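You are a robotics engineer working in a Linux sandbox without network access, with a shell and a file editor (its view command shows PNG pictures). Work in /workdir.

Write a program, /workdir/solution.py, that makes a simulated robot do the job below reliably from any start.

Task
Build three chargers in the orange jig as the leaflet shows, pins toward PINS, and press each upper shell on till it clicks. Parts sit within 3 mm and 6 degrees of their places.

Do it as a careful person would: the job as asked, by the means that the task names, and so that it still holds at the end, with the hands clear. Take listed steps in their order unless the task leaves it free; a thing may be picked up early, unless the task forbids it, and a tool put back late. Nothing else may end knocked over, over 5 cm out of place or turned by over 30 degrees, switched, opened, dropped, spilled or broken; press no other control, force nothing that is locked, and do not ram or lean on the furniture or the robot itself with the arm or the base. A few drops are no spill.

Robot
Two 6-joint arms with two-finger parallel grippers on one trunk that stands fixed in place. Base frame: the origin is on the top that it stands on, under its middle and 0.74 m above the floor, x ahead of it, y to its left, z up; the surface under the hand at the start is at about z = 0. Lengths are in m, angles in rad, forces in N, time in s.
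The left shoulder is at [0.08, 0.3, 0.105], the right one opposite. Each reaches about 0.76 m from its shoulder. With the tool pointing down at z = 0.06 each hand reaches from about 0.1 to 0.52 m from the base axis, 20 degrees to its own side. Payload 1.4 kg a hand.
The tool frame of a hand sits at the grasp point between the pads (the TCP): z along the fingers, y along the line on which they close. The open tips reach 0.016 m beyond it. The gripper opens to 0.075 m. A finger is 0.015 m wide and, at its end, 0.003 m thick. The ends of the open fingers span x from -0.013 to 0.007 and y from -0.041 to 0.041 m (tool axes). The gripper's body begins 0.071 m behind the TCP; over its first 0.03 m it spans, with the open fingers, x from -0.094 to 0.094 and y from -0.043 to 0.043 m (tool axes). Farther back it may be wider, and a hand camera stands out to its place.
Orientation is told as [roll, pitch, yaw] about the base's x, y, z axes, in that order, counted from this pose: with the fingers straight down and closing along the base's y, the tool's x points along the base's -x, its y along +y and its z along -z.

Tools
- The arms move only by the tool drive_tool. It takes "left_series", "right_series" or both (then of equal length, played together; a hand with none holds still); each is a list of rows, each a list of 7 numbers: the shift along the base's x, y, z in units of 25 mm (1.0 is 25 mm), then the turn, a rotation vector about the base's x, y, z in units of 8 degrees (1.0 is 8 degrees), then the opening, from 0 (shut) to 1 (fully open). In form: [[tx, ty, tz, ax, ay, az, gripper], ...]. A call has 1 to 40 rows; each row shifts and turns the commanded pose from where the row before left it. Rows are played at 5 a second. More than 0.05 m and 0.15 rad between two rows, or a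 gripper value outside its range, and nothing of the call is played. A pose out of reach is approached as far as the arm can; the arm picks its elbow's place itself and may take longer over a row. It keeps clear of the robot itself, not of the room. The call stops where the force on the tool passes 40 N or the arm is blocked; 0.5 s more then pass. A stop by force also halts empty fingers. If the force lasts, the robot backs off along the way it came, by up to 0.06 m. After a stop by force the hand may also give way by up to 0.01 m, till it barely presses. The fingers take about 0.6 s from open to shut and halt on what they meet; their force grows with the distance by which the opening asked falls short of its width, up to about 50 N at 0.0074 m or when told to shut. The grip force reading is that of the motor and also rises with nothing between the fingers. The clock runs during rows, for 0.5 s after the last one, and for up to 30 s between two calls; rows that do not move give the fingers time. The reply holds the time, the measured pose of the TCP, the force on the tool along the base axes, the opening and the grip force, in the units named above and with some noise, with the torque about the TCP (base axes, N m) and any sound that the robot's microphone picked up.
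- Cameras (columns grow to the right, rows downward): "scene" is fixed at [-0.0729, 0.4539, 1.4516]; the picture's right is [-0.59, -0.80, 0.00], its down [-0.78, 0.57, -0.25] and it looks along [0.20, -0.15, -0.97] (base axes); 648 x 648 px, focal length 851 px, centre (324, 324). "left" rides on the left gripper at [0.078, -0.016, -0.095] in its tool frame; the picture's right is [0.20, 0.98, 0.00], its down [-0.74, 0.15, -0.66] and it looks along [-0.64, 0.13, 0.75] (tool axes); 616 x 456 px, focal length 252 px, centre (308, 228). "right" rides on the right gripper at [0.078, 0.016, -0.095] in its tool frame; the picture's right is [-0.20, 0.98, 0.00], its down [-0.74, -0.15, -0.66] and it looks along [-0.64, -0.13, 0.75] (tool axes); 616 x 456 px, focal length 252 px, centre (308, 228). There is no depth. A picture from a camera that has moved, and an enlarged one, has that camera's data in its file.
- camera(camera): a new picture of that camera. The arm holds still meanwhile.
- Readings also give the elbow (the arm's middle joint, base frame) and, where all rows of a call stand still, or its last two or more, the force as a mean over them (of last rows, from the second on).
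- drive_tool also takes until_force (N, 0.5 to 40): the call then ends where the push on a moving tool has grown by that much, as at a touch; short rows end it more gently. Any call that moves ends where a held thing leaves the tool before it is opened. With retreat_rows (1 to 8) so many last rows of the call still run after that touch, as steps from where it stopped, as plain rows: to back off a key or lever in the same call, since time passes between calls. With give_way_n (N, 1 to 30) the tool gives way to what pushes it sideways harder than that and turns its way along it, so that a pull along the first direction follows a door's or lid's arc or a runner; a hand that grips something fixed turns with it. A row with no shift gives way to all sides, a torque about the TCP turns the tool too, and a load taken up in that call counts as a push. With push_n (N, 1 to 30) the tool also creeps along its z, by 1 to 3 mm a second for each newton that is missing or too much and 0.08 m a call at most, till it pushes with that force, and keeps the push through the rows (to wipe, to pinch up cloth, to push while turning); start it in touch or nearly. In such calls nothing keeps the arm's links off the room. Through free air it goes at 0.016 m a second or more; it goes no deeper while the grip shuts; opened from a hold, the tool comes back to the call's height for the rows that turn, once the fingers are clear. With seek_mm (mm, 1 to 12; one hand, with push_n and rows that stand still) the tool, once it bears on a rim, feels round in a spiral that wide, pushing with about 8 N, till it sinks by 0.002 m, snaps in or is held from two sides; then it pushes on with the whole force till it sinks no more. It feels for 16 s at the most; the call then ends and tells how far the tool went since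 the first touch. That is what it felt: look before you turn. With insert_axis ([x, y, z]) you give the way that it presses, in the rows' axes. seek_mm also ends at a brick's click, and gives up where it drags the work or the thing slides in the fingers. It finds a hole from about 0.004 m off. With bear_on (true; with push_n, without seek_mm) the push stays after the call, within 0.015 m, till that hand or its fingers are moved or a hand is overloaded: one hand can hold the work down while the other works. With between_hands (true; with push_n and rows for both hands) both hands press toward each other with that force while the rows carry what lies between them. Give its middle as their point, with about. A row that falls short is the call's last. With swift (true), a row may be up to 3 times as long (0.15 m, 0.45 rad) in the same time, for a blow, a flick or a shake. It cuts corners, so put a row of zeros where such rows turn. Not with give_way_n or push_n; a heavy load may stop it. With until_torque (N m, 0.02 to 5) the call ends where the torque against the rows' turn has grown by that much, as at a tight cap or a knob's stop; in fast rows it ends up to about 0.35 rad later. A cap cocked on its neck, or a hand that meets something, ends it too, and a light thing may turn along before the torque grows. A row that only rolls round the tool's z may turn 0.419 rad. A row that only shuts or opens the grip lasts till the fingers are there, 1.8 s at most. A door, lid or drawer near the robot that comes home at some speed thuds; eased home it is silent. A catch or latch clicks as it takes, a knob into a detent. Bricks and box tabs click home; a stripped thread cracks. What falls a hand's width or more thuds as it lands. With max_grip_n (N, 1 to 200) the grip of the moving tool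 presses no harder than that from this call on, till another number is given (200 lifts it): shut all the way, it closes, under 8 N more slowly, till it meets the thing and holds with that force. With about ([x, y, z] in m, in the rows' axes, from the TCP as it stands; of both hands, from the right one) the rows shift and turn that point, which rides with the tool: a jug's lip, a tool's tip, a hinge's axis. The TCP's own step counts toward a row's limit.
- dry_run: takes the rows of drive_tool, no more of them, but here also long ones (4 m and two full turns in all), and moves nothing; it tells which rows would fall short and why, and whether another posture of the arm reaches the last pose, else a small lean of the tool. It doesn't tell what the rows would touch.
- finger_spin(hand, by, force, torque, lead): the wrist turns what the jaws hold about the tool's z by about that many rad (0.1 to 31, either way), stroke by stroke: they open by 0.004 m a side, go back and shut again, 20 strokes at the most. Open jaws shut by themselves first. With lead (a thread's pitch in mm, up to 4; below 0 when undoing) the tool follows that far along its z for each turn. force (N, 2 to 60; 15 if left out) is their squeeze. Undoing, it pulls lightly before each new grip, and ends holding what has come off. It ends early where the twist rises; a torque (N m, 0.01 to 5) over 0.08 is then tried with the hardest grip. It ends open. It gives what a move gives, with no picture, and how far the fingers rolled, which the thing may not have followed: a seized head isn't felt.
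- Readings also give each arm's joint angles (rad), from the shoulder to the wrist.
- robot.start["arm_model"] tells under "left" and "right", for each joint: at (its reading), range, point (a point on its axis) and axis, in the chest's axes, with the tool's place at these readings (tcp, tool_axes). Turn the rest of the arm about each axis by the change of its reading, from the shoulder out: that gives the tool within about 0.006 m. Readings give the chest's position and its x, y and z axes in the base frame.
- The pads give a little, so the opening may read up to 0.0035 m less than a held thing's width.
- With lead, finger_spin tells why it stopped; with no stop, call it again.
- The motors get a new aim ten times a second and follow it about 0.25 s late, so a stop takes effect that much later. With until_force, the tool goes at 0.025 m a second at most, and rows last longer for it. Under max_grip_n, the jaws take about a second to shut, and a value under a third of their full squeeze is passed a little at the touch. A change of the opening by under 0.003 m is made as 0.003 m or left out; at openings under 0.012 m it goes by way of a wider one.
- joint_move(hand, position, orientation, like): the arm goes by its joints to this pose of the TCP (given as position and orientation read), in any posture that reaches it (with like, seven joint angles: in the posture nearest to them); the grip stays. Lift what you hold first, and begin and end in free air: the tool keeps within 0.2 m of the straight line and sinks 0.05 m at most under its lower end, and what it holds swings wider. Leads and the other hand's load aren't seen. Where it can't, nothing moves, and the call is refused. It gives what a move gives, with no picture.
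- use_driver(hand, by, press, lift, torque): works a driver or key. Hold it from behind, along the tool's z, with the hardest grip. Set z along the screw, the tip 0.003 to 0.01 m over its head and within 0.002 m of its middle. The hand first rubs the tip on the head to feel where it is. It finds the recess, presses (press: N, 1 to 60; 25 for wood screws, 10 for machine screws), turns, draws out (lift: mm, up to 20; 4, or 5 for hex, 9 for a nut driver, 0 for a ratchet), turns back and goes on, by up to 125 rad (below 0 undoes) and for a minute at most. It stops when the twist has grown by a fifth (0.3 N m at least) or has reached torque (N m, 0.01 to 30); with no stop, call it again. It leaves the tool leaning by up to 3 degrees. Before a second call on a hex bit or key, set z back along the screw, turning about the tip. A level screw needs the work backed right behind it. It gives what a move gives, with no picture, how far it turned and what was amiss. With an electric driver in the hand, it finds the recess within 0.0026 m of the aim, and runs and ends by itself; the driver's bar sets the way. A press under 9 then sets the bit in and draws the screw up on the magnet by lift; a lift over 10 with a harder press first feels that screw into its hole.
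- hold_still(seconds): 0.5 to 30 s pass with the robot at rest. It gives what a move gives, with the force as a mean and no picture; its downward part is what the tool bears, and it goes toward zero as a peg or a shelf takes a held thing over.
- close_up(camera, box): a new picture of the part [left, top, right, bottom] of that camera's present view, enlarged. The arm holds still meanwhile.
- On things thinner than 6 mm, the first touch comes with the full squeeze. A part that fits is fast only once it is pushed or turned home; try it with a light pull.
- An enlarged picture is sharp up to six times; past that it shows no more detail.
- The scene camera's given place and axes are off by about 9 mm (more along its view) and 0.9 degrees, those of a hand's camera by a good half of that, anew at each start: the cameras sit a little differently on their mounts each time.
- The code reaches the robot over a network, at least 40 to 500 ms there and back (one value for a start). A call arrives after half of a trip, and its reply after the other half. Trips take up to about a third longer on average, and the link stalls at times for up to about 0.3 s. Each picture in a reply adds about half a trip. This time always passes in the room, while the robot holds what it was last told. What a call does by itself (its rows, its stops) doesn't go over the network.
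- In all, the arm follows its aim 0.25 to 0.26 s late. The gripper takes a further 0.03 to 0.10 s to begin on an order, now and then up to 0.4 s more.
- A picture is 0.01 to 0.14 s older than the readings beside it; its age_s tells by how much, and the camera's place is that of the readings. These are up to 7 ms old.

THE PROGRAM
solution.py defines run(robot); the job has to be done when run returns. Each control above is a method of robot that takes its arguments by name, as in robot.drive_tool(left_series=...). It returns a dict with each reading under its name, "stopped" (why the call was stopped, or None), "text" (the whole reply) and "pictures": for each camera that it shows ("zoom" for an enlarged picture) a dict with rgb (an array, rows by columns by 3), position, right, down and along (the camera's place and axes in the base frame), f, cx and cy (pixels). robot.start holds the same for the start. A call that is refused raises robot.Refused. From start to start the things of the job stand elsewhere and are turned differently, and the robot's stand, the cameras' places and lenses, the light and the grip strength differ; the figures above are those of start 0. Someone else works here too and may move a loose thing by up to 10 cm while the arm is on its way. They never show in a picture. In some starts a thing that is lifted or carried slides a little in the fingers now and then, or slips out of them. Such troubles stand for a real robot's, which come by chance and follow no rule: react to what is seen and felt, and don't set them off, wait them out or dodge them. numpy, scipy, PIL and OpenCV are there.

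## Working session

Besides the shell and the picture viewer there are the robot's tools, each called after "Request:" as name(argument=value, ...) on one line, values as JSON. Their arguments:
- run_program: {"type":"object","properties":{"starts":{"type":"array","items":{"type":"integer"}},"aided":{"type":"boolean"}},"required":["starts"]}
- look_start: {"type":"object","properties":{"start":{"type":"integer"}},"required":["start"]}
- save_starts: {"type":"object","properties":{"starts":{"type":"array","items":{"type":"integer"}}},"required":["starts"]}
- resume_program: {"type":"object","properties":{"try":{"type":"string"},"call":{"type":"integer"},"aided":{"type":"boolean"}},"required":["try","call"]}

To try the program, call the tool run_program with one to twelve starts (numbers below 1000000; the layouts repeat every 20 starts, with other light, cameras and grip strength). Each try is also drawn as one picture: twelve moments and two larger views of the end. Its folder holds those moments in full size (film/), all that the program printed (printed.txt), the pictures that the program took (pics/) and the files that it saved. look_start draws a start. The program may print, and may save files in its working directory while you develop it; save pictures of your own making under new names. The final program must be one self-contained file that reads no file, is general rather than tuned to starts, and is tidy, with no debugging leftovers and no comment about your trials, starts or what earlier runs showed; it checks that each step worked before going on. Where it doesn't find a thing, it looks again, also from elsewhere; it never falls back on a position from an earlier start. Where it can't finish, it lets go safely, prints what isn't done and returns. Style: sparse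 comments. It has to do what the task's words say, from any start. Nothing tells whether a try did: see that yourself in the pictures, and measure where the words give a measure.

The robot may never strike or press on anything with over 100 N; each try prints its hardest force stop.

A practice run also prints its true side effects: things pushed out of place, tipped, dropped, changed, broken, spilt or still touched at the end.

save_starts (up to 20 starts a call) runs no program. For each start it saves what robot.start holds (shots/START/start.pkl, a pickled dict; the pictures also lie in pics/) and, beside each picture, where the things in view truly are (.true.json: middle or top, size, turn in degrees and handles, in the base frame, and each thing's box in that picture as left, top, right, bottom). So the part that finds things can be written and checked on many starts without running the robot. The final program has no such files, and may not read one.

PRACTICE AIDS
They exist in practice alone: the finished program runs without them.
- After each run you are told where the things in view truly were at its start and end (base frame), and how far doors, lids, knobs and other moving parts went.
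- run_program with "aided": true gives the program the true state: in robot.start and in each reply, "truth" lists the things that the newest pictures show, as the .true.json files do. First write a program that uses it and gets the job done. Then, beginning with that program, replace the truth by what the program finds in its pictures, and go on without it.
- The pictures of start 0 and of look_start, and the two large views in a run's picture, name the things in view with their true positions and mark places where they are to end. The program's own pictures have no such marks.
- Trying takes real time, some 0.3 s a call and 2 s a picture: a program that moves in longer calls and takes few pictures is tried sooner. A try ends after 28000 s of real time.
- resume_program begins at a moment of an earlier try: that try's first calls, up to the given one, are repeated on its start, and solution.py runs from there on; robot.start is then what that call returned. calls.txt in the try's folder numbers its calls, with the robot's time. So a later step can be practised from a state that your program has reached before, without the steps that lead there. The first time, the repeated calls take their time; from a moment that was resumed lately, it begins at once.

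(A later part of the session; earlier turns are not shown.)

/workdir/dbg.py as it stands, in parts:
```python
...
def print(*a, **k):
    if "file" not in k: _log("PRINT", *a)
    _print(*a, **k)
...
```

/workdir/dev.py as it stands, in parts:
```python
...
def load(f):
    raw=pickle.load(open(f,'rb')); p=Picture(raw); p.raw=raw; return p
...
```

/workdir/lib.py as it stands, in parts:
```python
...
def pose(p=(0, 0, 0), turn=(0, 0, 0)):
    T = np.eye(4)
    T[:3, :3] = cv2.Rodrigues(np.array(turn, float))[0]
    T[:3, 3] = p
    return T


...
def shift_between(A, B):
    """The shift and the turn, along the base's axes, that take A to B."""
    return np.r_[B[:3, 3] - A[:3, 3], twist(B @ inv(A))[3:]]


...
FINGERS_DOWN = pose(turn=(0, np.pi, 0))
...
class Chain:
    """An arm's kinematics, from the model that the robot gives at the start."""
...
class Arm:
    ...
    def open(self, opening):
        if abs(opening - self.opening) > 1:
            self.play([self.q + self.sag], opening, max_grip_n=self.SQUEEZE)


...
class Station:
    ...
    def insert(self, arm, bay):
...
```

```bash
cd /workdir && sed -n 270,523p src/e_job.py
```

```text
            for arm in sorted(self.arms, key=lambda a: apart(pose(a.base), at)):
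                if apart(pose(arm.base), at) < 540 + 250 * lean and self.admits(arm, at @ grip):
                    yield arm, grip, lean

    def direct(self, kind, at, goal):
        return next((way for way in self.ways(kind, at, (0, 0.17, -0.17)) if way[0].reaches(goal @ way[1])), None)

    def next_move(self, kind, parts, bays):
        for part in parts:
            if part.fallen:
                return part, min(bays, key=lambda bay: apart(part.at, self.seat(kind, bay))), None
        plans = [[self.direct(kind, part.at, self.seat(kind, bay)) for bay in bays] for part in parts]
        cost = np.array([[(1000 * abs(plan[2]) if plan else 2000) + (apart(part.at, self.seat(kind, bay)) / 100) ** 2
                          for plan, bay in zip(row, bays)] for row, part in zip(plans, parts)])
        i, j = min(zip(*linear_sum_assignment(cost)), key=lambda pair: cost[pair])
        return parts[i], bays[j], plans[i][j]

    def bare_spots(self, kind):
        """Places on the bare table with room for a part."""
        length, breadth = kind.shape.size[:2] / 2 + (12, 18)
        room = box(np.linspace(-length, max(length, 37), 14), np.linspace(-breadth, breadth, 9), [0])
        for x, y in ((170, 0), (170, 130), (170, -130), (430, 0), (430, 150), (430, -150)):
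            view = self.overlook(x, y)
            spots = [flat(x + u, y + v, 0, yaw) for u, v, yaw in box(span(40, 20), span(80, 20), span(1.6, 0.4))]
            for spot in sorted(spots, key=lambda s: abs(yaw_of(s)) + apart(s, flat(x, y, 0)) / 100):
                rgb, seen = view.colours(put(spot, room))
                if np.hypot(*spot[:2, 3]) > 155 and (greenish(rgb) & seen).all():
                    yield spot

    def stopover(self, part, goal):
        """An arm, a hold and a level place from which the part can then be taken to its goal."""
        ways = list(self.ways(part.kind, squared(part), (0, 0.17, -0.17, 0.3, -0.3, 0.42)))
        for spot in itertools.chain([part.home] * part.fallen, self.bare_spots(part.kind) if ways else ()):
            if self.direct(part.kind, spot, goal):
                for arm, grip, _ in ways:
                    if self.admits(arm, spot @ grip):
                        return arm, grip, spot
        raise Trouble(f"no way was found to bring the {part.kind.name} within reach")

    # -- handling

    def pick(self, arm, part, grip):
        kind = part.kind
        self.use(arm).open(kind.width + (9 if part.fallen else 16))
        hand = lambda: squared(part) @ grip
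        across = hand()[:3, 1]
        rise = pose((max(kind.shape.size[2], 20) + 12 - kind.tips[2]) * unit([0, 0, 1] - across[2] * across))
        arm.travel(rise @ hand())
        for _ in range(3):
            self.sight_loose(arm, part)
            if np.abs(arm.miss(rise @ hand(), np.eye(4)) * [1, 1, 1, 50, 50, 80]).max() < 5:
                break
            arm.go(rise @ hand())
        arm.go(hand(), 5, free=not part.fallen)
        arm.settle(hand(), TIPS, (0.6, 0.6, 1.3, 30, 30, 35), tries=5, free=not part.fallen)
        if part.fallen:
            arm.play([arm.aim], 0, max_grip_n=arm.SQUEEZE)
        elif (np.abs(arm.miss(hand(), TIPS)[:3]) > (4, 4, 3)).any():
            raise Trouble(f"the fingers didn't get down beside the {kind.name}")
        else:
            part.home = part.at
            arm.open(0)
        arm.held, arm.hold = part, grip
        arm.regrip(part.at, play=(20, 0, 20, 0, 1, 0))
        if not arm.holds():
            raise Trouble(f"the fingers missed the {kind.name}")
        self.sight_held(arm, self.look(arm, corners(part, 5)))

    def release(self, arm):
        kind, arm.held = arm.held.kind, None
        arm.open(kind.width + 7)
        arm.go(raised(arm.tool(), 24), 5, free=False)

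    def set_down(self, arm, spot):
        part, hand = arm.held, spot @ arm.hold
        over = lambda height: raised(hand, height + spot[2, 3] - lowest(part, hand @ arm.grip))
        arm.travel(over(24))
        self.sight_held(arm, self.look(arm, corners(part, 5)))
        arm.go(over(-3), 3, free=False)
        part.at, part.fallen = level(arm.tool() @ arm.grip, spot[2, 3]), False
        self.release(arm)

    def hand_for(self, arm, bay, offset):
        """The tool's pose that puts the held part at an offset from its seat."""
        return self.seat(arm.held.kind, bay) @ offset @ inv(arm.grip)

    def steer(self, arm, bay, offset):
        """Brings the held part to an offset from its seat, correcting and looking in turn."""
        kind = arm.held.kind
        if abs(arm.miss(self.hand_for(arm, bay, offset), arm.grip)[2]) > 4:
            arm.go(self.hand_for(arm, bay, offset), 4)
        for _ in range(4):
            arm.settle(self.hand_for(arm, bay, offset), arm.grip, kind.weights)
            if arm.miss(self.hand_for(arm, bay, offset), arm.grip)[2] < -4:
                raise Trouble(f"something is in the {kind.name}'s way")
            self.sight_bay(arm, bay, arm.held)
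            if np.linalg.norm(arm.miss(self.hand_for(arm, bay, offset), arm.grip) * kind.weights) < 1.3:
                break

    def hood(self, arm, bay):
        """Gets the upper shell over the blocks: one corner goes down wide of them, is drawn in, and the rest follows."""
        side = np.sign(put(inv(self.seat(UPPER, bay)), arm.base)[1])
        tilt, wide = np.array([-0.095 * side, -0.055, 0]), (-2.2, 2.2 * side)
        weights = UPPER.weights * [1, 1, 2, 1, 2.2, 1]
        hand = lambda xy, height, share=1: self.hand_for(arm, bay, pose((*xy, height), share * tilt))
        for snug in np.array([(0.5, 1.7), (0.5, 1.7), (0, 1.2), (1, 1.2), (0, 1.9), (1, 1.9)]) * [1, -side]:
            self.steer(arm, bay, pose((*wide, 17.3), tilt))
            arm.nudge(hand(wide, 12.1), arm.grip, weights)
            arm.settle(hand(snug, 12.1), arm.grip, weights, tries=3, free=False)
            for height, share in ((11, 0.6), (9.5, 0.2), (7.8, 0), (7.3, 0)):
                arm.nudge(hand(snug, height, share), arm.grip, weights, free=False)
            self.sight_bay(arm, bay, arm.held)
            if self.offset(arm.held, bay)[2] < 10.3:
                return
        raise Trouble("the upper shell won't go over the blocks")

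    def offset(self, part, bay):
        """How far a part's corners are from where they belong, along each axis of its seat."""
        return np.abs(put(inv(self.seat(part.kind, bay)) @ part.at - np.eye(4), part.shape.pts)).max(0)

    def seated(self, arm, view, bay):
        """Whether the held part is so far down in its seat that it may be let go."""
        part, kind = arm.held, arm.held.kind
        seat, height = self.seat(kind, bay), self.offset(part, bay)[2]
        down = height < kind.drop
        # A small part's distance shows poorly in a picture, but here it stands on the rim or in the seat.
        if kind in (PIN, PORT, SHIELD) and (abs(height - kind.entry) < 2.4 or down and kind is SHIELD):
            fit = view.on_level(part, seat[2, 3] + (0 if down else kind.entry - 0.2))
            if fit.share > 0.45:
                arm.regrip(fit.at)
        x, y, _ = self.offset(part, bay)
        return down and y < 3 and x < (1.6 if kind is SHIELD else 3.5)

    def insert(self, arm, bay):
        part, kind = arm.held, arm.held.kind
        arm.clicked = False
        high = flat(0, 0, kind.entry + (21 if kind is UPPER else 14))
        for move in (arm.travel, arm.go):
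            move(self.hand_for(arm, bay, high))
            self.sight_bay(arm, bay, part)
            if np.linalg.norm(arm.miss(self.hand_for(arm, bay, high), arm.grip)[:3]) < 5:
                break
        for x, y in [(-0.5, 0)] * 2 + [(-1.3, 0), (-0.5, 0), (-1.8, 0), (0.2, 0), (-0.8, 0.7), (-0.8, -0.7)]:
            if kind is UPPER and (self.offset(part, bay) > (3, 3, 10.3)).any():
                self.hood(arm, bay)
            self.steer(arm, bay, flat(x, y, kind.entry + 3))
            arm.creep(self.hand_for(arm, bay, flat(x, y, -2.5)), arm.grip, kind.weights)
            if self.seated(arm, self.sight_bay(arm, bay, part), bay):
                break
        else:
            raise Trouble(f"the {kind.name} won't go into its seat")
        self.release(arm)
        self.confirm(arm, bay, part)
        self.loose.remove(part)
        part.at, self.bays[bay][kind] = self.seat(kind, bay), part

    def confirm(self, arm, bay, part):
        """Looks whether a part that was let go in its seat has settled there."""
        view, seat = self.sight_bay(arm, bay, part), self.seat(part.kind, bay)
        if part.kind is not SHIELD:
            part.at = seat
        fit = view.on_level(part, seat[2, 3])
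        if fit.share < 0.6:
            other = view.search(part, part.at, ASTRAY, 12)
            fit = other if other.share > 0.75 else fit
        part.at = fit.at
        off = (self.offset(part, bay) > (3, 3, part.kind.drop + 0.8)).any()
        if off and fit.share > 0.6 and view.gap(part, seat, fit.at) > 2:
            raise Trouble(f"the {part.kind.name} isn't seated")

    def close(self, arm, bay, grip):
        for x in (0, -25, 25, 0):
            over = self.seat(UPPER, bay) @ flat(x, 0, UPPER.shape.size[2] + 7 - UPPER.tips[2]) @ grip
            arm.go(raised(over, 8), 4)
            arm.open(0)
            arm.settle(over, TIPS, (0.5, 0.5, 0.3, 20, 20, 5), tries=4)
            arm.press(32)
            if arm.clicked:
                arm.open(UPPER.width)
                self.confirm(arm, bay, self.bays[bay][UPPER])
                return self.closed.add(bay)

    def recover(self, arm):
        """Puts back a part that is still in the fingers, and tells whether that worked."""
        arm.sag = arm.sag_aloft
        for _ in range(3):
            try:
                if arm.holds():
                    self.set_down(arm, arm.held.home)
                    return True
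            except Trouble as trouble:
                print(trouble)
        arm.held = None
        arm.open(min(75, max(arm.width + 8, arm.opening)))
        return False

    def bring(self, part, bay, plan):
        """Puts a part into its bay or, with no plan for that, onto a place from which there is one."""
        if plan is None:
            arm, grip, spot = self.stopover(part, self.seat(part.kind, bay))
            self.pick(arm, part, grip)
            return self.set_down(arm, spot)
        arm, grip, _ = plan
        self.pick(arm, part, grip)
        self.insert(arm, bay)
        if part.kind is UPPER:
            self.close(arm, bay, grip)

    def fill(self, kind):
        lost = None
        for _ in range(14):
            bays = [k for k, bay in enumerate(self.bays) if kind not in bay]
            missing, lost, part = lost, None, None
            try:
                parts = self.stock(kind, missing) if bays else []
                if not parts:
                    break
                part, bay, plan = self.next_move(kind, parts, bays)
                self.bring(part, bay, plan)
            except Replan:
                pass
            except Trouble as trouble:
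                print(f"{trouble}; trying again")
                if not self.recover(self.active) and part in self.loose:
                    lost = part
        if any(kind not in bay for bay in self.bays):
            raise Trouble(f"not every {kind.name} is in its place")

    def build(self):
        for arm in self.arms:
            self.calibrate(arm)
        self.find_jig()
        for kind in STEPS:
            self.fill(kind)

    def finish(self):
        for arm in self.arms:
            try:
                self.recover(arm)
                self.park(arm)
            except Trouble as trouble:
                print(trouble)
        for k, bay in enumerate(self.bays):
            missing = [kind.name for kind in STEPS if kind not in bay] + ["click"] * (k not in self.closed)
            print(f"charger {k + 1}:", "not done, it lacks its " + ", ".join(missing) if missing else "done")


def run(robot):
    station = Station(robot)
    try:
        station.build()
    except Trouble as trouble:
        print(trouble)
    station.finish()
```

```bash
cd /workdir && grep -n "fell short" runs/029_start91/log.txt; awk '$1>=468 && $1<=492' runs/029_start91/log.txt | cut -c1-330; python - <<'E'
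import pickle
r=pickle.load(open('runs/029_start91/rec.pkl','rb'))
for i in range(474,487):
    n,kw,rep=r['calls'][i-1]
    print(i,n, len(kw.get('left_series',[])), rep.get('left_position'), rep['stopped'], [l for l in rep['text'].split('\n') if l and not l.startswith(("left_","right_","chest","time_s"))])
E
```

```text
1051: 477   1316 PRINT the left arm fell short; trying again
1069: 489   1371 PRINT the left arm fell short; trying again
 468   1286    l move0 010101 OFF -0.6 -0.2 -0.0 -4 23 9 miss 0.3 0.4 0.4 -1 -2 -3 F [-2.3, -0.4, -0.3]
 469   1288    l move0 011101 OFF -0.4 0.1 0.0 -3 -5 -0 miss 0.1 -0.1 -2.7 1 5 3 F [4.0, -0.1, 0.9]
 470   1290     fit #470 jig 0.85/264 at [331.68 239.95  12.31] d -0.3 -0.0 0.3 0 -0 -0
 470   1290     fit #470 heat shield 0.68/55 at [324.46 318.73  16.73] d 0.1 -0.0 -0.0 -1 -10 -4
 470   1290     best #470 heat shield 0.71/57 at [325.5  319.06  15.69] d 1.2 0.3 -1.1 -6 -29 -9
 470   1290     best #470 heat shield 0.69/55 at [324.39 318.66  16.81] d 0.1 -0.1 0.1 -6 -9 -5
 470   1290     fit #470 lower shell 0.79/172 at [331.86 318.47  12.  ] d -0.0 0.1 -0.0 -0 -0 0
 470   1290   bay 0 heat shield off -0.3 0.3 -0.4 -3 -4 0 grip -1.9 -0.0 -5.2 -5 21 -6
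 470   1290     fit #470 heat shield 0.65/57 at [323.99 318.64  17.11] d -0.3 -0.1 0.4 2 3 -3
 470   1290   SEATED True -0.7 0.2 0.0 -1 -1 -3
 470   1290 RELEASE left
 471   1294    l open 47 -> 47.2 0.0
 472   1297    l move6 111111 at [326.1 318.5  71.2] miss -0.1 0.1 -1.5 -0 7 -0 | dq [ 0.  8. -1. -0.  1.  0.] sag [-1. -1.  3. -4. -2. -1.] F [-0.8, 0.0, -1.9] w 47.2
 472   1297 CONFIRM left 0 heat shield[323.99 318.64  17.11]
 473   1300     fit #473 jig 0.82/309 at [331.94 239.94  11.88] d -0.1 -0.1 -0.1 0 3 -1
 473   1300     fit #473 lower shell 0.90/211 at [331.92 318.47  12.01] d 0.1 0.0 0.0 0 0 -0
 473   1300   bay 0 heat shield off -0.7 0.2 -0.0 -1 -1 -3
 473   1300     fit #473 heat shield 0.56/52 at [324.11 318.53  17.12] d 0.1 -0.1 0.0 1 1 12
 473   1300     best #473 heat shield 0.71/65 at [321.13 317.23  21.57] d -2.9 -1.4 4.5 7 21 7
 473   1300   CONFIRMED -0.6 0.1 0.0 -0 -0 9
 473   1300 STOCK heat shield 
 473   1300 PICK left heat shield[400.28 -94.98   4.  ] 
 474   1302    l open 56 -> 56.2 0.1
 475   1312    l move33 111111 at [399.7 -93.1  54.7] miss -2.2 -1.6 -2.2 7 2 -2 | dq [  6.  10. -11.   8.   3.   3.] sag [ 1.  2. -0. -2. -1.  0.] F [4.4, -6.4, 1.8] w 56.2
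 476   1313     best #476 heat shield 1.00/67 at [ 408.3  -109.83    6.05] d 10.3 -13.4 2.1 -9 -24 -20
 476   1313     fit #476 heat shield 1.00/68 at [ 408.36 -109.9     6.05] d 10.4 -13.4 2.0 -43 21 3119
 476   1313       unlike #476 heat shield 0.08 yaw -0.18
 476   1313       unlike #476 heat shield 0.08 yaw 2.96
 476   1313       unlike #476 heat shield 0.08 yaw -0.18
 477   1316 PRINT the left arm fell short; trying again
 477   1316 RECOVER left
 478   1317    l open 64.2 -> 64.0 0.0
 478   1317 STOCK heat shield heat shield[ 407.89 -109.18    4.  ]
 480   1334    l move58 111111 at [164.4 462.4 121.6] miss 14.7 -20.5 15.1 14 -120 19 | dq [  20. -103.   10.   30.  -99.   46.] sag [ 6. -3.  3.  4. -6.  6.] F [4.4, 3.5, 2.4] w 64.0
 481   1340    r move22 111111 at [ 354.7 -137.6  135.5] miss 0.6 -0.4 -0.5 -4 -3 3 | dq [ 1.  0.  2. -3.  5. -2.] sag [-0. -1. -0. -1. -1.  0.] F [-2.3, -1.5, -1.3] w 39.4
 482   1343     best #482 heat shield 1.00/26 at [ 397.74 -106.36    4.71] d -4.4 -2.3 0.7 -12 -11 -181
 482   1343     best #482 heat shield 1.00/26 at [ 397.7  -106.39    4.8 ] d 6.1 -4.0 0.8 -12 -12 -181
 483   1345     best #483 heat shield 1.00/46 at [ 399.07 -106.25    2.78] d 1.3 0.4 -2.0 -17 -4 -7
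 483   1345     fit #483 heat shield 1.00/46 at [ 398.91 -106.39    3.02] d 1.1 0.2 -1.7 -7 35 3133
 483   1345       unlike #483 heat shield 0.10 yaw -0.19
 483   1345       unlike #483 heat shield 0.10 yaw 2.95
 483   1345       unlike #483 heat shield 0.10 yaw -0.19
 483   1345 SPOT [('upp', 239, -75, 4), ('upp', 225, -150, 4), ('upp', 253, 0, 4), ('hea', 392, -173, 4), ('hea', 399, -106, 4)]
 483   1346 STOPOVER heat shield[ 391.94 -172.9     4.  ] 
 484   1352    r move22 111111 at [ 177.7 -442.2  134.6] miss 0.8 -0.0 0.4 1 0 6 | dq [ 4.  3. -4.  2. -0. -2.] sag [ 1.  0. -2. -0. -1. -1.] F [2.1, -1.3, 1.1] w 39.4
 485   1361    l move33 111111 at [133.9  76.  123.1] miss 17.9 -19.6 15.1 -123 48 18 | dq [-93. -21. -50. -44. -70. -71.] sag [  1.  -8.  -2.  -2. -11.   0.] F [0.2, 2.7, -0.9] w 64.0
 488   1364 PICK right heat shield[ 391.94 -172.9     4.  ] 
 489   1371 PRINT the left arm fell short; trying again
 489   1371 RECOVER left
 490   1372    l open 72.0 -> 72.2 0.1
 490   1372 STOCK heat shield heat shield[ 391.94 -172.9     4.  ]
 491   1374    l move2 111111 at [177.3 439.9 135.7] miss 1.3 2.2 -0.6 3 -3 1 | dq [-1.  6. -2. -8. -2.  1.] sag [  0.  -6.  -3.  -4. -12.   1.] F [0.3, 2.1, 0.7] w 72.2
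 492   1378    r move17 111111 at [ 334.4 -194.4  134.2] miss 1.5 0.0 0.7 -5 -6 1 | dq [ 2.  2. -6.  1.  7.  2.] sag [ 2.  1. -4. -0.  1. -0.] F [-4.9, -2.9, -3.5] w 39.4
474 drive_tool 2 [0.2978, 0.3311, 0.0722] None ["left joints allow a turn about the tool's z of: [2.094, -2.269]"]
475 drive_tool 35 [0.364, -0.1003, 0.0616] None ["left joints allow a turn about the tool's z of: [2.793, -1.222]"]
476 close_up 0 None None ['2.49 times; it has an f, cx and cy of its own']
477 drive_tool 5 [0.3849, -0.1368, 0.0756] None ["left joints allow a turn about the tool's z of: [0.0, -1.222]"]
478 drive_tool 2 [0.3836, -0.1363, 0.064] None ["left joints allow a turn about the tool's z of: [0.0, -1.222]"]
479 drive_tool 40 [0.2771, 0.4782, 0.1066] None ["left joints allow a turn about the tool's z of: [2.094, -2.269]"]
480 drive_tool 20 [0.1247, 0.4937, 0.1216] None ["left joints allow a turn about the tool's z of: [1.92, -2.443]"]
481 drive_tool 0 [0.1245, 0.4934, 0.1215] None ["right joints allow a turn about the tool's z of: [2.094, -2.094]"]
482 camera 0 None None ['taken']
483 close_up 0 None None ['2.49 times; it has an f, cx and cy of its own']
484 drive_tool 0 [0.1243, 0.4932, 0.1213] None ["right joints allow a turn about the tool's z of: [2.269, -2.269]"]
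485 drive_tool 35 [0.0834, 0.0627, 0.1226] None ["left joints allow a turn about the tool's z of: [0.698, -1.92]"]
486 camera 0 None None ['taken']
```

```bash
cd /workdir && python - <<'E'
import pickle, sys, numpy as np
sys.path.insert(0,'.')
from lib import *
np.set_printoptions(precision=2,suppress=True,linewidth=200)
r=pickle.load(open('runs/029_start91/rec.pkl','rb'))
def read(rep,name='left'):
    turn = Rot.from_euler("xyz", rep[name + "_orientation"]).as_rotvec()
    return pose(np.array(rep[name + "_position"]) * 1000, turn) @ FINGERS_DOWN
cmd=read(r['start'])
for i,(n,kw,rep) in enumerate(r['calls'],1):
    if n=='drive_tool' and 'left_series' in kw:
        c0=cmd.copy()
        for row in kw['left_series']:
            row=np.array(row)
            R=pose(turn=np.radians(row[3:6]*8))
            cmd[:3,:3]=R[:3,:3]@cmd[:3,:3]; cmd[:3,3]+=row[:3]*25
        if 468<=i<=495:
            print(i,'cmd',cmd[:3,3],'step',shift_between(c0,cmd)*[1,1,1,1e3,1e3,1e3],'read-cmd',shift_between(cmd,read(rep))*[1,1,1,1e3,1e3,1e3], rep['left_joint angles'], rep['left_force'])
            if i in(477,478): print(np.array(kw['left_series']), rep['text'])
E
```

```text
468 cmd [300.17 331.56  42.91] step [ 0.35 -1.01 -2.72 -0.92  6.84 12.17] read-cmd [-0.67 -0.26  2.49  3.53 -0.87 -3.74] [-0.122, 0.044, 0.0, 2.093, 0.944, 1.557, -0.096] [-2.3, -0.4, -0.3]
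469 cmd [298.92 331.85  43.82] step [ -1.25   0.29   0.91   6.84 -34.68 -15.3 ] read-cmd [ 0.08 -0.25  2.38 -0.67  5.84  2.77] [-0.124, 0.016, 0.0, 2.115, 0.922, 1.555, -0.106] [4.0, -0.1, 0.9]
471 cmd [298.99 331.68  45.62] step [ 0.06 -0.17  1.8  -2.25  3.65  3.35] read-cmd [-0.09 -0.38  0.98  1.57  2.19 -1.59] [-0.122, 0.014, 0.0, 2.115, 0.923, 1.555, -0.105] [2.7, -0.6, -1.3]
472 cmd [299.49 330.9   73.51] step [  0.5   -0.78  27.89   4.18 -10.36   2.25] read-cmd [-0.89  0.3  -1.31 -2.48  5.56 -3.84] [-0.12, -0.019, 0.0, 2.044, 1.023, 1.555, -0.105] [-0.8, 0.0, -1.9]
474 cmd [298.65 331.28  71.59] step [-0.84  0.39 -1.91 -4.04  3.36 -3.27] read-cmd [-0.85 -0.18  0.61  1.53  4.19 -0.58] [-0.122, -0.019, 0.0, 2.044, 1.025, 1.555, -0.105] [-1.0, -0.4, -2.1]
475 cmd [ 363.62 -101.16   62.41] step [  64.97 -432.44   -9.18  -96.35 -133.48 -170.09] read-cmd [ 0.38  0.86 -0.81  2.78  0.83  5.47] [0.894, 0.909, 0.0, 0.752, 1.244, 1.663, 0.737] [4.4, -6.4, 1.8]
477 cmd [ 368.17 -117.04   57.41] step [  4.55 -15.88  -5.01  14.17   1.25 -25.46] read-cmd [  16.73  -19.76   18.19 -107.62  -78.99    9.24] [0.908, 1.052, 0.0, 0.443, 1.285, 1.665, 0.728] [-7.4, 10.3, -3.8]
[[ 0.04 -0.09 -0.07  0.02  0.01  0.01  0.75]
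 [ 0.08 -0.22  0.    0.01 -0.01 -0.06  0.75]
 [ 0.07 -0.23  0.    0.01 -0.01 -0.06  0.75]
 [-0.01 -0.1  -0.13  0.07  0.01 -0.08  0.75]
 [ 0.    0.    0.    0.    0.    0.    0.75]] time_s: 778.2
left_position: [0.3849, -0.1368, 0.0756]
left_orientation: [-0.18, -0.328, -0.131]
left_force: [-7.4, 10.3, -3.8]
left_torque: [-0.6, -0.4, 0.03]
left_width: 0.0562
left_gripper_force: 0.1
left_joint angles: [0.908, 1.052, 0.0, 0.443, 1.285, 1.665, 0.728]
left_elbow: [0.214, 0.1042, 0.236]
right_position: [0.1603, -0.4237, 0.1366]
right_orientation: [-0.007, 0.042, -0.873]
right_force: [0.1, -0.2, -0.5]
right_torque: [-0.01, 0.02, 0.0]
right_width: 0.0394
right_gripper_force: 0.2
right_joint angles: [-0.88, -0.223, 0.0, 1.986, 1.422, 1.578, -0.007]
right_elbow: [0.0349, -0.2699, 0.3619]
left joints allow a turn about the tool's z of: [0.0, -1.222]
chest position: [0.0001, -0.0001, 0.1051]
chest axes: [[1.0, 0.0, 0.0], [0.0, 1.0, 0.0], [0.0, 0.0, 1.0]]
478 cmd [ 368.17 -117.04   57.41] step [0. 0. 0. 0. 0. 0.] read-cmd [ 15.43 -19.26   6.59 -87.64 -65.5    6.15] [0.909, 1.079, 0.0, 0.435, 1.29, 1.669, 0.728] [4.7, -3.8, -0.1]
[[0.   0.   0.   0.   0.   0.   0.75]
 [0.   0.   0.   0.   0.   0.   0.86]] time_s: 779.7
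left_position: [0.3836, -0.1363, 0.064]
left_orientation: [-0.161, -0.312, -0.14]
left_force: [4.7, -3.8, -0.1]
left_mean force: [-5.42, 8.02, -3.97]
left_torque: [-0.45, -0.32, -0.03]
left_width: 0.064
left_gripper_force: 0.0
left_joint angles: [0.909, 1.079, 0.0, 0.435, 1.29, 1.669, 0.728]
left_elbow: [0.2151, 0.1008, 0.2297]
right_position: [0.1603, -0.4237, 0.1366]
right_orientation: [-0.007, 0.042, -0.873]
right_force: [0.8, 0.0, 0.1]
right_mean force: [0.25, 0.14, -0.18]
right_torque: [0.01, -0.03, -0.03]
right_width: 0.0394
right_gripper_force: 0.1
right_joint angles: [-0.88, -0.223, 0.0, 1.986, 1.422, 1.578, -0.007]
right_elbow: [0.0349, -0.2699, 0.3619]
left joints allow a turn about the tool's z of: [0.0, -1.222]
chest position: [0.0001, -0.0001, 0.1051]
chest axes: [[1.0, 0.0, 0.0], [0.0, 1.0, 0.0], [0.0, 0.0, 1.0]]
479 cmd [273.96 479.32 105.71] step [-94.21 596.36  48.3   97.05 196.35 779.13] read-cmd [ 3.14 -1.12  0.89 -5.74  5.2   0.52] [-0.651, 0.143, 0.0, 1.737, 1.199, 1.618, -0.056] [3.3, 1.1, 0.3]
480 cmd [121.24 492.67 119.79] step [-152.72   13.35   14.08   -2.08   70.04  270.86] read-cmd [  3.46   1.03   1.81   1.14 -13.94  -3.72] [-1.127, -0.145, 0.0, 1.972, 1.269, 1.649, -0.269] [4.4, 3.5, 2.4]
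485 cmd [ 81.23  61.69 119.4 ] step [  -40.02  -430.98    -0.39   -61.76    24.53 -2092.  ] read-cmd [ 2.17  1.01  3.2  -1.38 -6.95 -3.31] [1.464, 0.042, 0.0, 1.792, 1.314, 1.621, 0.234] [0.2, 2.7, -0.9]
489 cmd [123.51 489.91 120.67] step [  42.28  428.22    1.27   40.73  -29.59 2092.32] read-cmd [ 1.19  1.79  2.73  3.55  1.58 -3.51] [-1.126, -0.15, 0.0, 1.97, 1.278, 1.646, -0.265] [1.1, 2.4, 1.4]
490 cmd [123.51 489.91 120.67] step [0. 0. 0. 0. 0. 0.] read-cmd [ 1.39  1.59  2.73  5.07  0.27 -4.51] [-1.124, -0.15, 0.0, 1.97, 1.278, 1.646, -0.265] [1.2, 2.8, 1.3]
491 cmd [137.47 467.52 133.41] step [  13.96  -22.39   12.74    7.03 -118.53   19.37] read-cmd [ 0.53  3.28  3.19  7.45  7.01 -4.23] [-1.105, -0.25, 0.0, 1.984, 1.306, 1.553, -0.222] [0.3, 2.1, 0.7]
```

```bash
cd /workdir && cat tmp/lag.py; cat > tmp/lag2.py <<'E'
import pickle, sys, glob, numpy as np
sys.path.insert(0,'.')
from lib import *
np.set_printoptions(precision=1,suppress=True,linewidth=200)
def read(rep,name):
    turn = Rot.from_euler("xyz", rep[name + "_orientation"]).as_rotvec()
    return pose(np.array(rep[name + "_position"]) * 1000, turn) @ FINGERS_DOWN
allo=[]
for d in sorted(sum([glob.glob(f'runs/{n}_start*') for n in sys.argv[1:]],[])):
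    r=pickle.load(open(d+'/rec.pkl','rb'))
    big=[]
    for name in ('left','right'):
        cmd=read(r['start'],name)
        for i,(n,kw,rep) in enumerate(r['calls'],1):
            if n=='drive_tool' and name+'_series' in kw:
                rows=kw[name+'_series']
                for row in rows:
                    row=np.array(row)
                    R=pose(turn=np.radians(row[3:6]*8))
                    cmd[:3,:3]=R[:3,:3]@cmd[:3,:3]; cmd[:3,3]+=row[:3]*25
                off=np.linalg.norm(shift_between(cmd,read(rep,name))*Chain.WEIGHTS)
                if rep['stopped'] or 'out of reach' in rep['text']:
                    big.append((i,name[0],'RESET',round(off))); cmd=read(rep,name); continue
                if rows[-1][6]==0 and rep[name+'_width']<0.005: continue
                if len(rows)<40:
                    allo.append(off)
                    if off>18: big.append((i,name[0],round(off)))
    print(d,big[:14],len(big))
print(np.percentile(allo,[50,90,99,99.9]))
E
python tmp/lag2.py 027 028 029
```

```text
import re,glob,sys,numpy as np
v=[]
for f in glob.glob('runs/02[78]_start*/log.txt'):
    for l in open(f):
        m=re.search(r' move\d+ \d+ .*miss (\S+) (\S+) (\S+) (\S+) (\S+) (\S+)',l)
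        if m:
            x=np.array([float(a) for a in m.groups()]); v.append((np.linalg.norm(x*[1,1,1,.2,.2,.2]),f,l[:150]))
v.sort(key=lambda e:-e[0])
for e in v[:12]: print(round(e[0],1),e[1][5:16],e[2].rstrip())
print(len(v))
runs/027_start60 [(413, 'l', 21), (414, 'l', 22), (416, 'l', 26), (417, 'l', 28), (418, 'l', 30), (419, 'l', 29), (420, 'l', 30), (421, 'l', 32), (423, 'l', 33), (424, 'l', 34), (425, 'l', 35), (426, 'l', 33), (427, 'l', 34), (428, 'l', 32)] 14
runs/027_start61 [] 0
runs/027_start62 [] 0
runs/027_start63 [] 0
runs/027_start64 [] 0
runs/027_start65 [] 0
runs/027_start66 [(553, 'l', 18), (555, 'l', 19), (556, 'l', 20), (557, 'l', 21), (559, 'l', 22), (560, 'l', 23), (562, 'l', 24), (563, 'l', 25), (564, 'l', 25), (565, 'l', 25), (567, 'l', 26), (569, 'l', 26), (570, 'l', 28), (571, 'l', 28)] 102
runs/027_start67 [] 0
runs/027_start69 [] 0
runs/027_start70 [] 0
runs/027_start71 [] 0
runs/027_start72 [] 0
runs/028_start68 [] 0
runs/028_start73 [] 0
runs/028_start74 [] 0
runs/028_start75 [] 0
runs/028_start76 [] 0
runs/028_start77 [] 0
runs/028_start78 [] 0
runs/028_start79 [] 0
runs/028_start80 [] 0
runs/028_start81 [] 0
runs/028_start82 [(437, 'l', 69), (438, 'l', 70), (439, 'l', 70), (440, 'l', 70), (442, 'l', 70), (443, 'l', 71), (444, 'l', 71), (445, 'l', 72), (446, 'l', 70), (447, 'l', 71), (448, 'l', 'RESET', 221)] 11
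runs/028_start83 [] 0
runs/029_start102 [] 0
runs/029_start84 [] 0
runs/029_start85 [] 0
runs/029_start86 [(700, 'l', 19), (701, 'l', 20)] 2
runs/029_start87 [] 0
runs/029_start88 [] 0
runs/029_start89 [] 0
runs/029_start90 [] 0
runs/029_start91 [(477, 'l', 41), (478, 'l', 34)] 2
runs/029_start92 [] 0
runs/029_start93 [] 0
runs/029_start97 [] 0
[ 3.6  6.7 12.5 34.6]
```

```bash
cd /workdir && cat > tmp/elb.py <<'E'
import pickle, sys, glob, numpy as np
out=[]
for d in sorted(sum([glob.glob(f'runs/{n}_start*') for n in sys.argv[1:]],[])):
    r=pickle.load(open(d+'/rec.pkl','rb'))
    for name in ('left','right'):
        v=[(rep[name+'_joint angles'][3],i,rep[name+'_position'],rep[name+'_orientation']) for i,(n,kw,rep) in enumerate(r['calls'],1) if n=='drive_tool' and name+'_series' in kw]
        out.append((min(v),d,name))
out.sort()
for o in out[:25]: print(o)
print(r['start']['arm_model']['left']['range'])
E
python tmp/elb.py 026 027 028 029; awk '$1>=433 && $1<=440' runs/028_start82/log.txt | cut -c1-250
```

```text
((0.251, 1304, [-0.0588, 0.7899, 0.1279], [-0.023, -0.349, 1.717]), 'runs/028_start77', 'left')
((0.435, 478, [0.3836, -0.1363, 0.064], [-0.161, -0.312, -0.14]), 'runs/029_start91', 'left')
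((0.625, 70, [0.2925, 0.1394, 0.0649], [0.025, -0.232, 0.363]), 'runs/029_start92', 'right')
((0.681, 65, [0.2918, 0.1379, 0.0646], [0.037, -0.229, 0.363]), 'runs/027_start72', 'right')
((0.684, 426, [0.3083, -0.1318, 0.0498], [0.035, -0.271, -0.352]), 'runs/028_start75', 'left')
((0.731, 660, [0.3007, 0.0942, 0.0895], [0.069, -0.024, -0.051]), 'runs/028_start78', 'right')
((0.733, 1052, [0.3016, 0.0825, 0.0762], [-0.002, -0.039, 0.021]), 'runs/028_start68', 'right')
((0.733, 1072, [0.2982, 0.0915, 0.0766], [0.035, -0.006, -0.042]), 'runs/026_start58', 'right')
((0.749, 240, [0.3475, 0.0711, 0.0694], [0.018, -0.134, 0.079]), 'runs/028_start74', 'right')
((0.77, 781, [0.291, -0.1709, 0.0489], [-0.047, -0.393, -0.255]), 'runs/027_start70', 'left')
((0.794, 707, [0.299, 0.1029, 0.0756], [0.024, -0.15, 0.035]), 'runs/029_start97', 'right')
((0.805, 1013, [0.4576, 0.0364, 0.0404], [0.05, -0.169, -0.435]), 'runs/026_start41', 'left')
((0.81, 1182, [0.4192, -0.0164, 0.0563], [-0.012, -0.19, 0.139]), 'runs/026_start56', 'left')
((0.812, 1282, [0.3587, -0.0658, 0.0572], [0.013, -0.181, 0.052]), 'runs/026_start42', 'left')
((0.813, 439, [0.4334, 0.0089, 0.0898], [-0.042, -0.223, 0.03]), 'runs/028_start80', 'left')
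((0.82, 419, [0.4182, -0.0135, 0.0552], [-0.002, -0.187, 0.136]), 'runs/028_start76', 'left')
((0.822, 431, [0.355, -0.0686, 0.0546], [0.014, -0.181, 0.042]), 'runs/027_start62', 'left')
((0.838, 482, [0.3561, -0.065, 0.0522], [0.019, -0.174, 0.052]), 'runs/029_start102', 'left')
((0.84, 517, [0.2524, -0.138, 0.0606], [-0.039, -0.173, -0.002]), 'runs/027_start65', 'left')
((0.843, 254, [0.3461, 0.0828, 0.0669], [0.019, -0.225, -0.012]), 'runs/029_start88', 'right')
((0.855, 393, [0.4612, 0.4714, 0.0556], [0.04, 0.009, -0.066]), 'runs/028_start81', 'left')
((0.859, 852, [0.1783, -0.161, 0.0549], [-0.091, -0.028, -0.174]), 'runs/027_start71', 'left')
((0.86, 544, [0.4419, 0.0037, 0.0667], [-0.04, -0.239, 0.023]), 'runs/027_start60', 'left')
((0.862, 410, [0.2412, -0.1401, 0.0685], [-0.055, -0.168, -0.066]), 'runs/028_start79', 'left')
((0.871, 389, [0.4647, 0.595, 0.0874], [0.043, -0.382, -0.1]), 'runs/027_start61', 'left')
[[-2.58309, 3.01942], [-1.53589, 2.05949], [0.0, 0.0], [0.03491, 3.05433], [-1.53589, 1.53589], [0.03491, 3.10669], [-2.05949, 2.05949]]
 433   1300    l move0 000001 OFF -0.8 0.1 12.0 0 26 1 miss -0.0 -0.1 -0.1 0 0 -2 F [-2.0, -0.2, -1.0]
 434   1302    l move0 000001 OFF -0.8 0.2 12.0 0 26 6 miss 0.0 -0.2 -0.0 -0 -0 -3 F [-2.8, 0.8, -0.9]
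 435   1304    l move0 000001 OFF -0.7 0.2 12.0 0 26 6 miss -0.1 -0.1 -0.0 -0 -0 3 F [-2.1, -0.8, -1.1]
 436   1306     fit #436 jig 0.86/304 at [319.53 264.07  11.86] d -0.5 0.1 -0.1 1 3 -1
 436   1306     fit #436 port block 0.69/49 at [276.01 343.74  26.04] d -0.1 -0.2 0.0 7 5 -1
 436   1306     best #436 port block 0.74/55 at [271.82 343.16  29.39] d -4.4 -0.9 3.3 14 40 5
 436   1306     best #436 port block 0.97/33 at [276.88 344.73  22.56] d 0.8 0.8 -3.4 -1 462 -1
 436   1306     fit #436 lower shell 0.74/137 at [323.19 341.92  12.  ] d 0.1 -0.0 0.0 -0 0 -0
 436   1306   bay 0 port block off 0.2 1.1 8.6 -3 486 6 grip 15.0 -0.2 2.4 -1 -652 2
 437   1317    l move26 111111 OFF 1.9 1.7 8.7 6 336 12 miss -10.1 -1.7 -8.5 -9 -335 -11 F [1.7, -0.8, 1.9]
 438   1326    l move18 111111 OFF 1.8 1.7 6.0 7 340 10 miss -10.1 -1.7 -8.6 -9 -339 -9 F [2.7, -0.5, 0.1]
 439   1336    l move18 111111 OFF 2.7 1.3 4.2 -3 340 13 miss -11.0 -1.5 -9.6 0 -340 -12 F [1.0, -1.2, 2.5]
 440   1348    l move18 111111 OFF 4.3 1.1 4.4 2 334 9 miss -12.4 -1.2 -12.5 -5 -334 -8 F [1.6, 0.6, 3.8]
```

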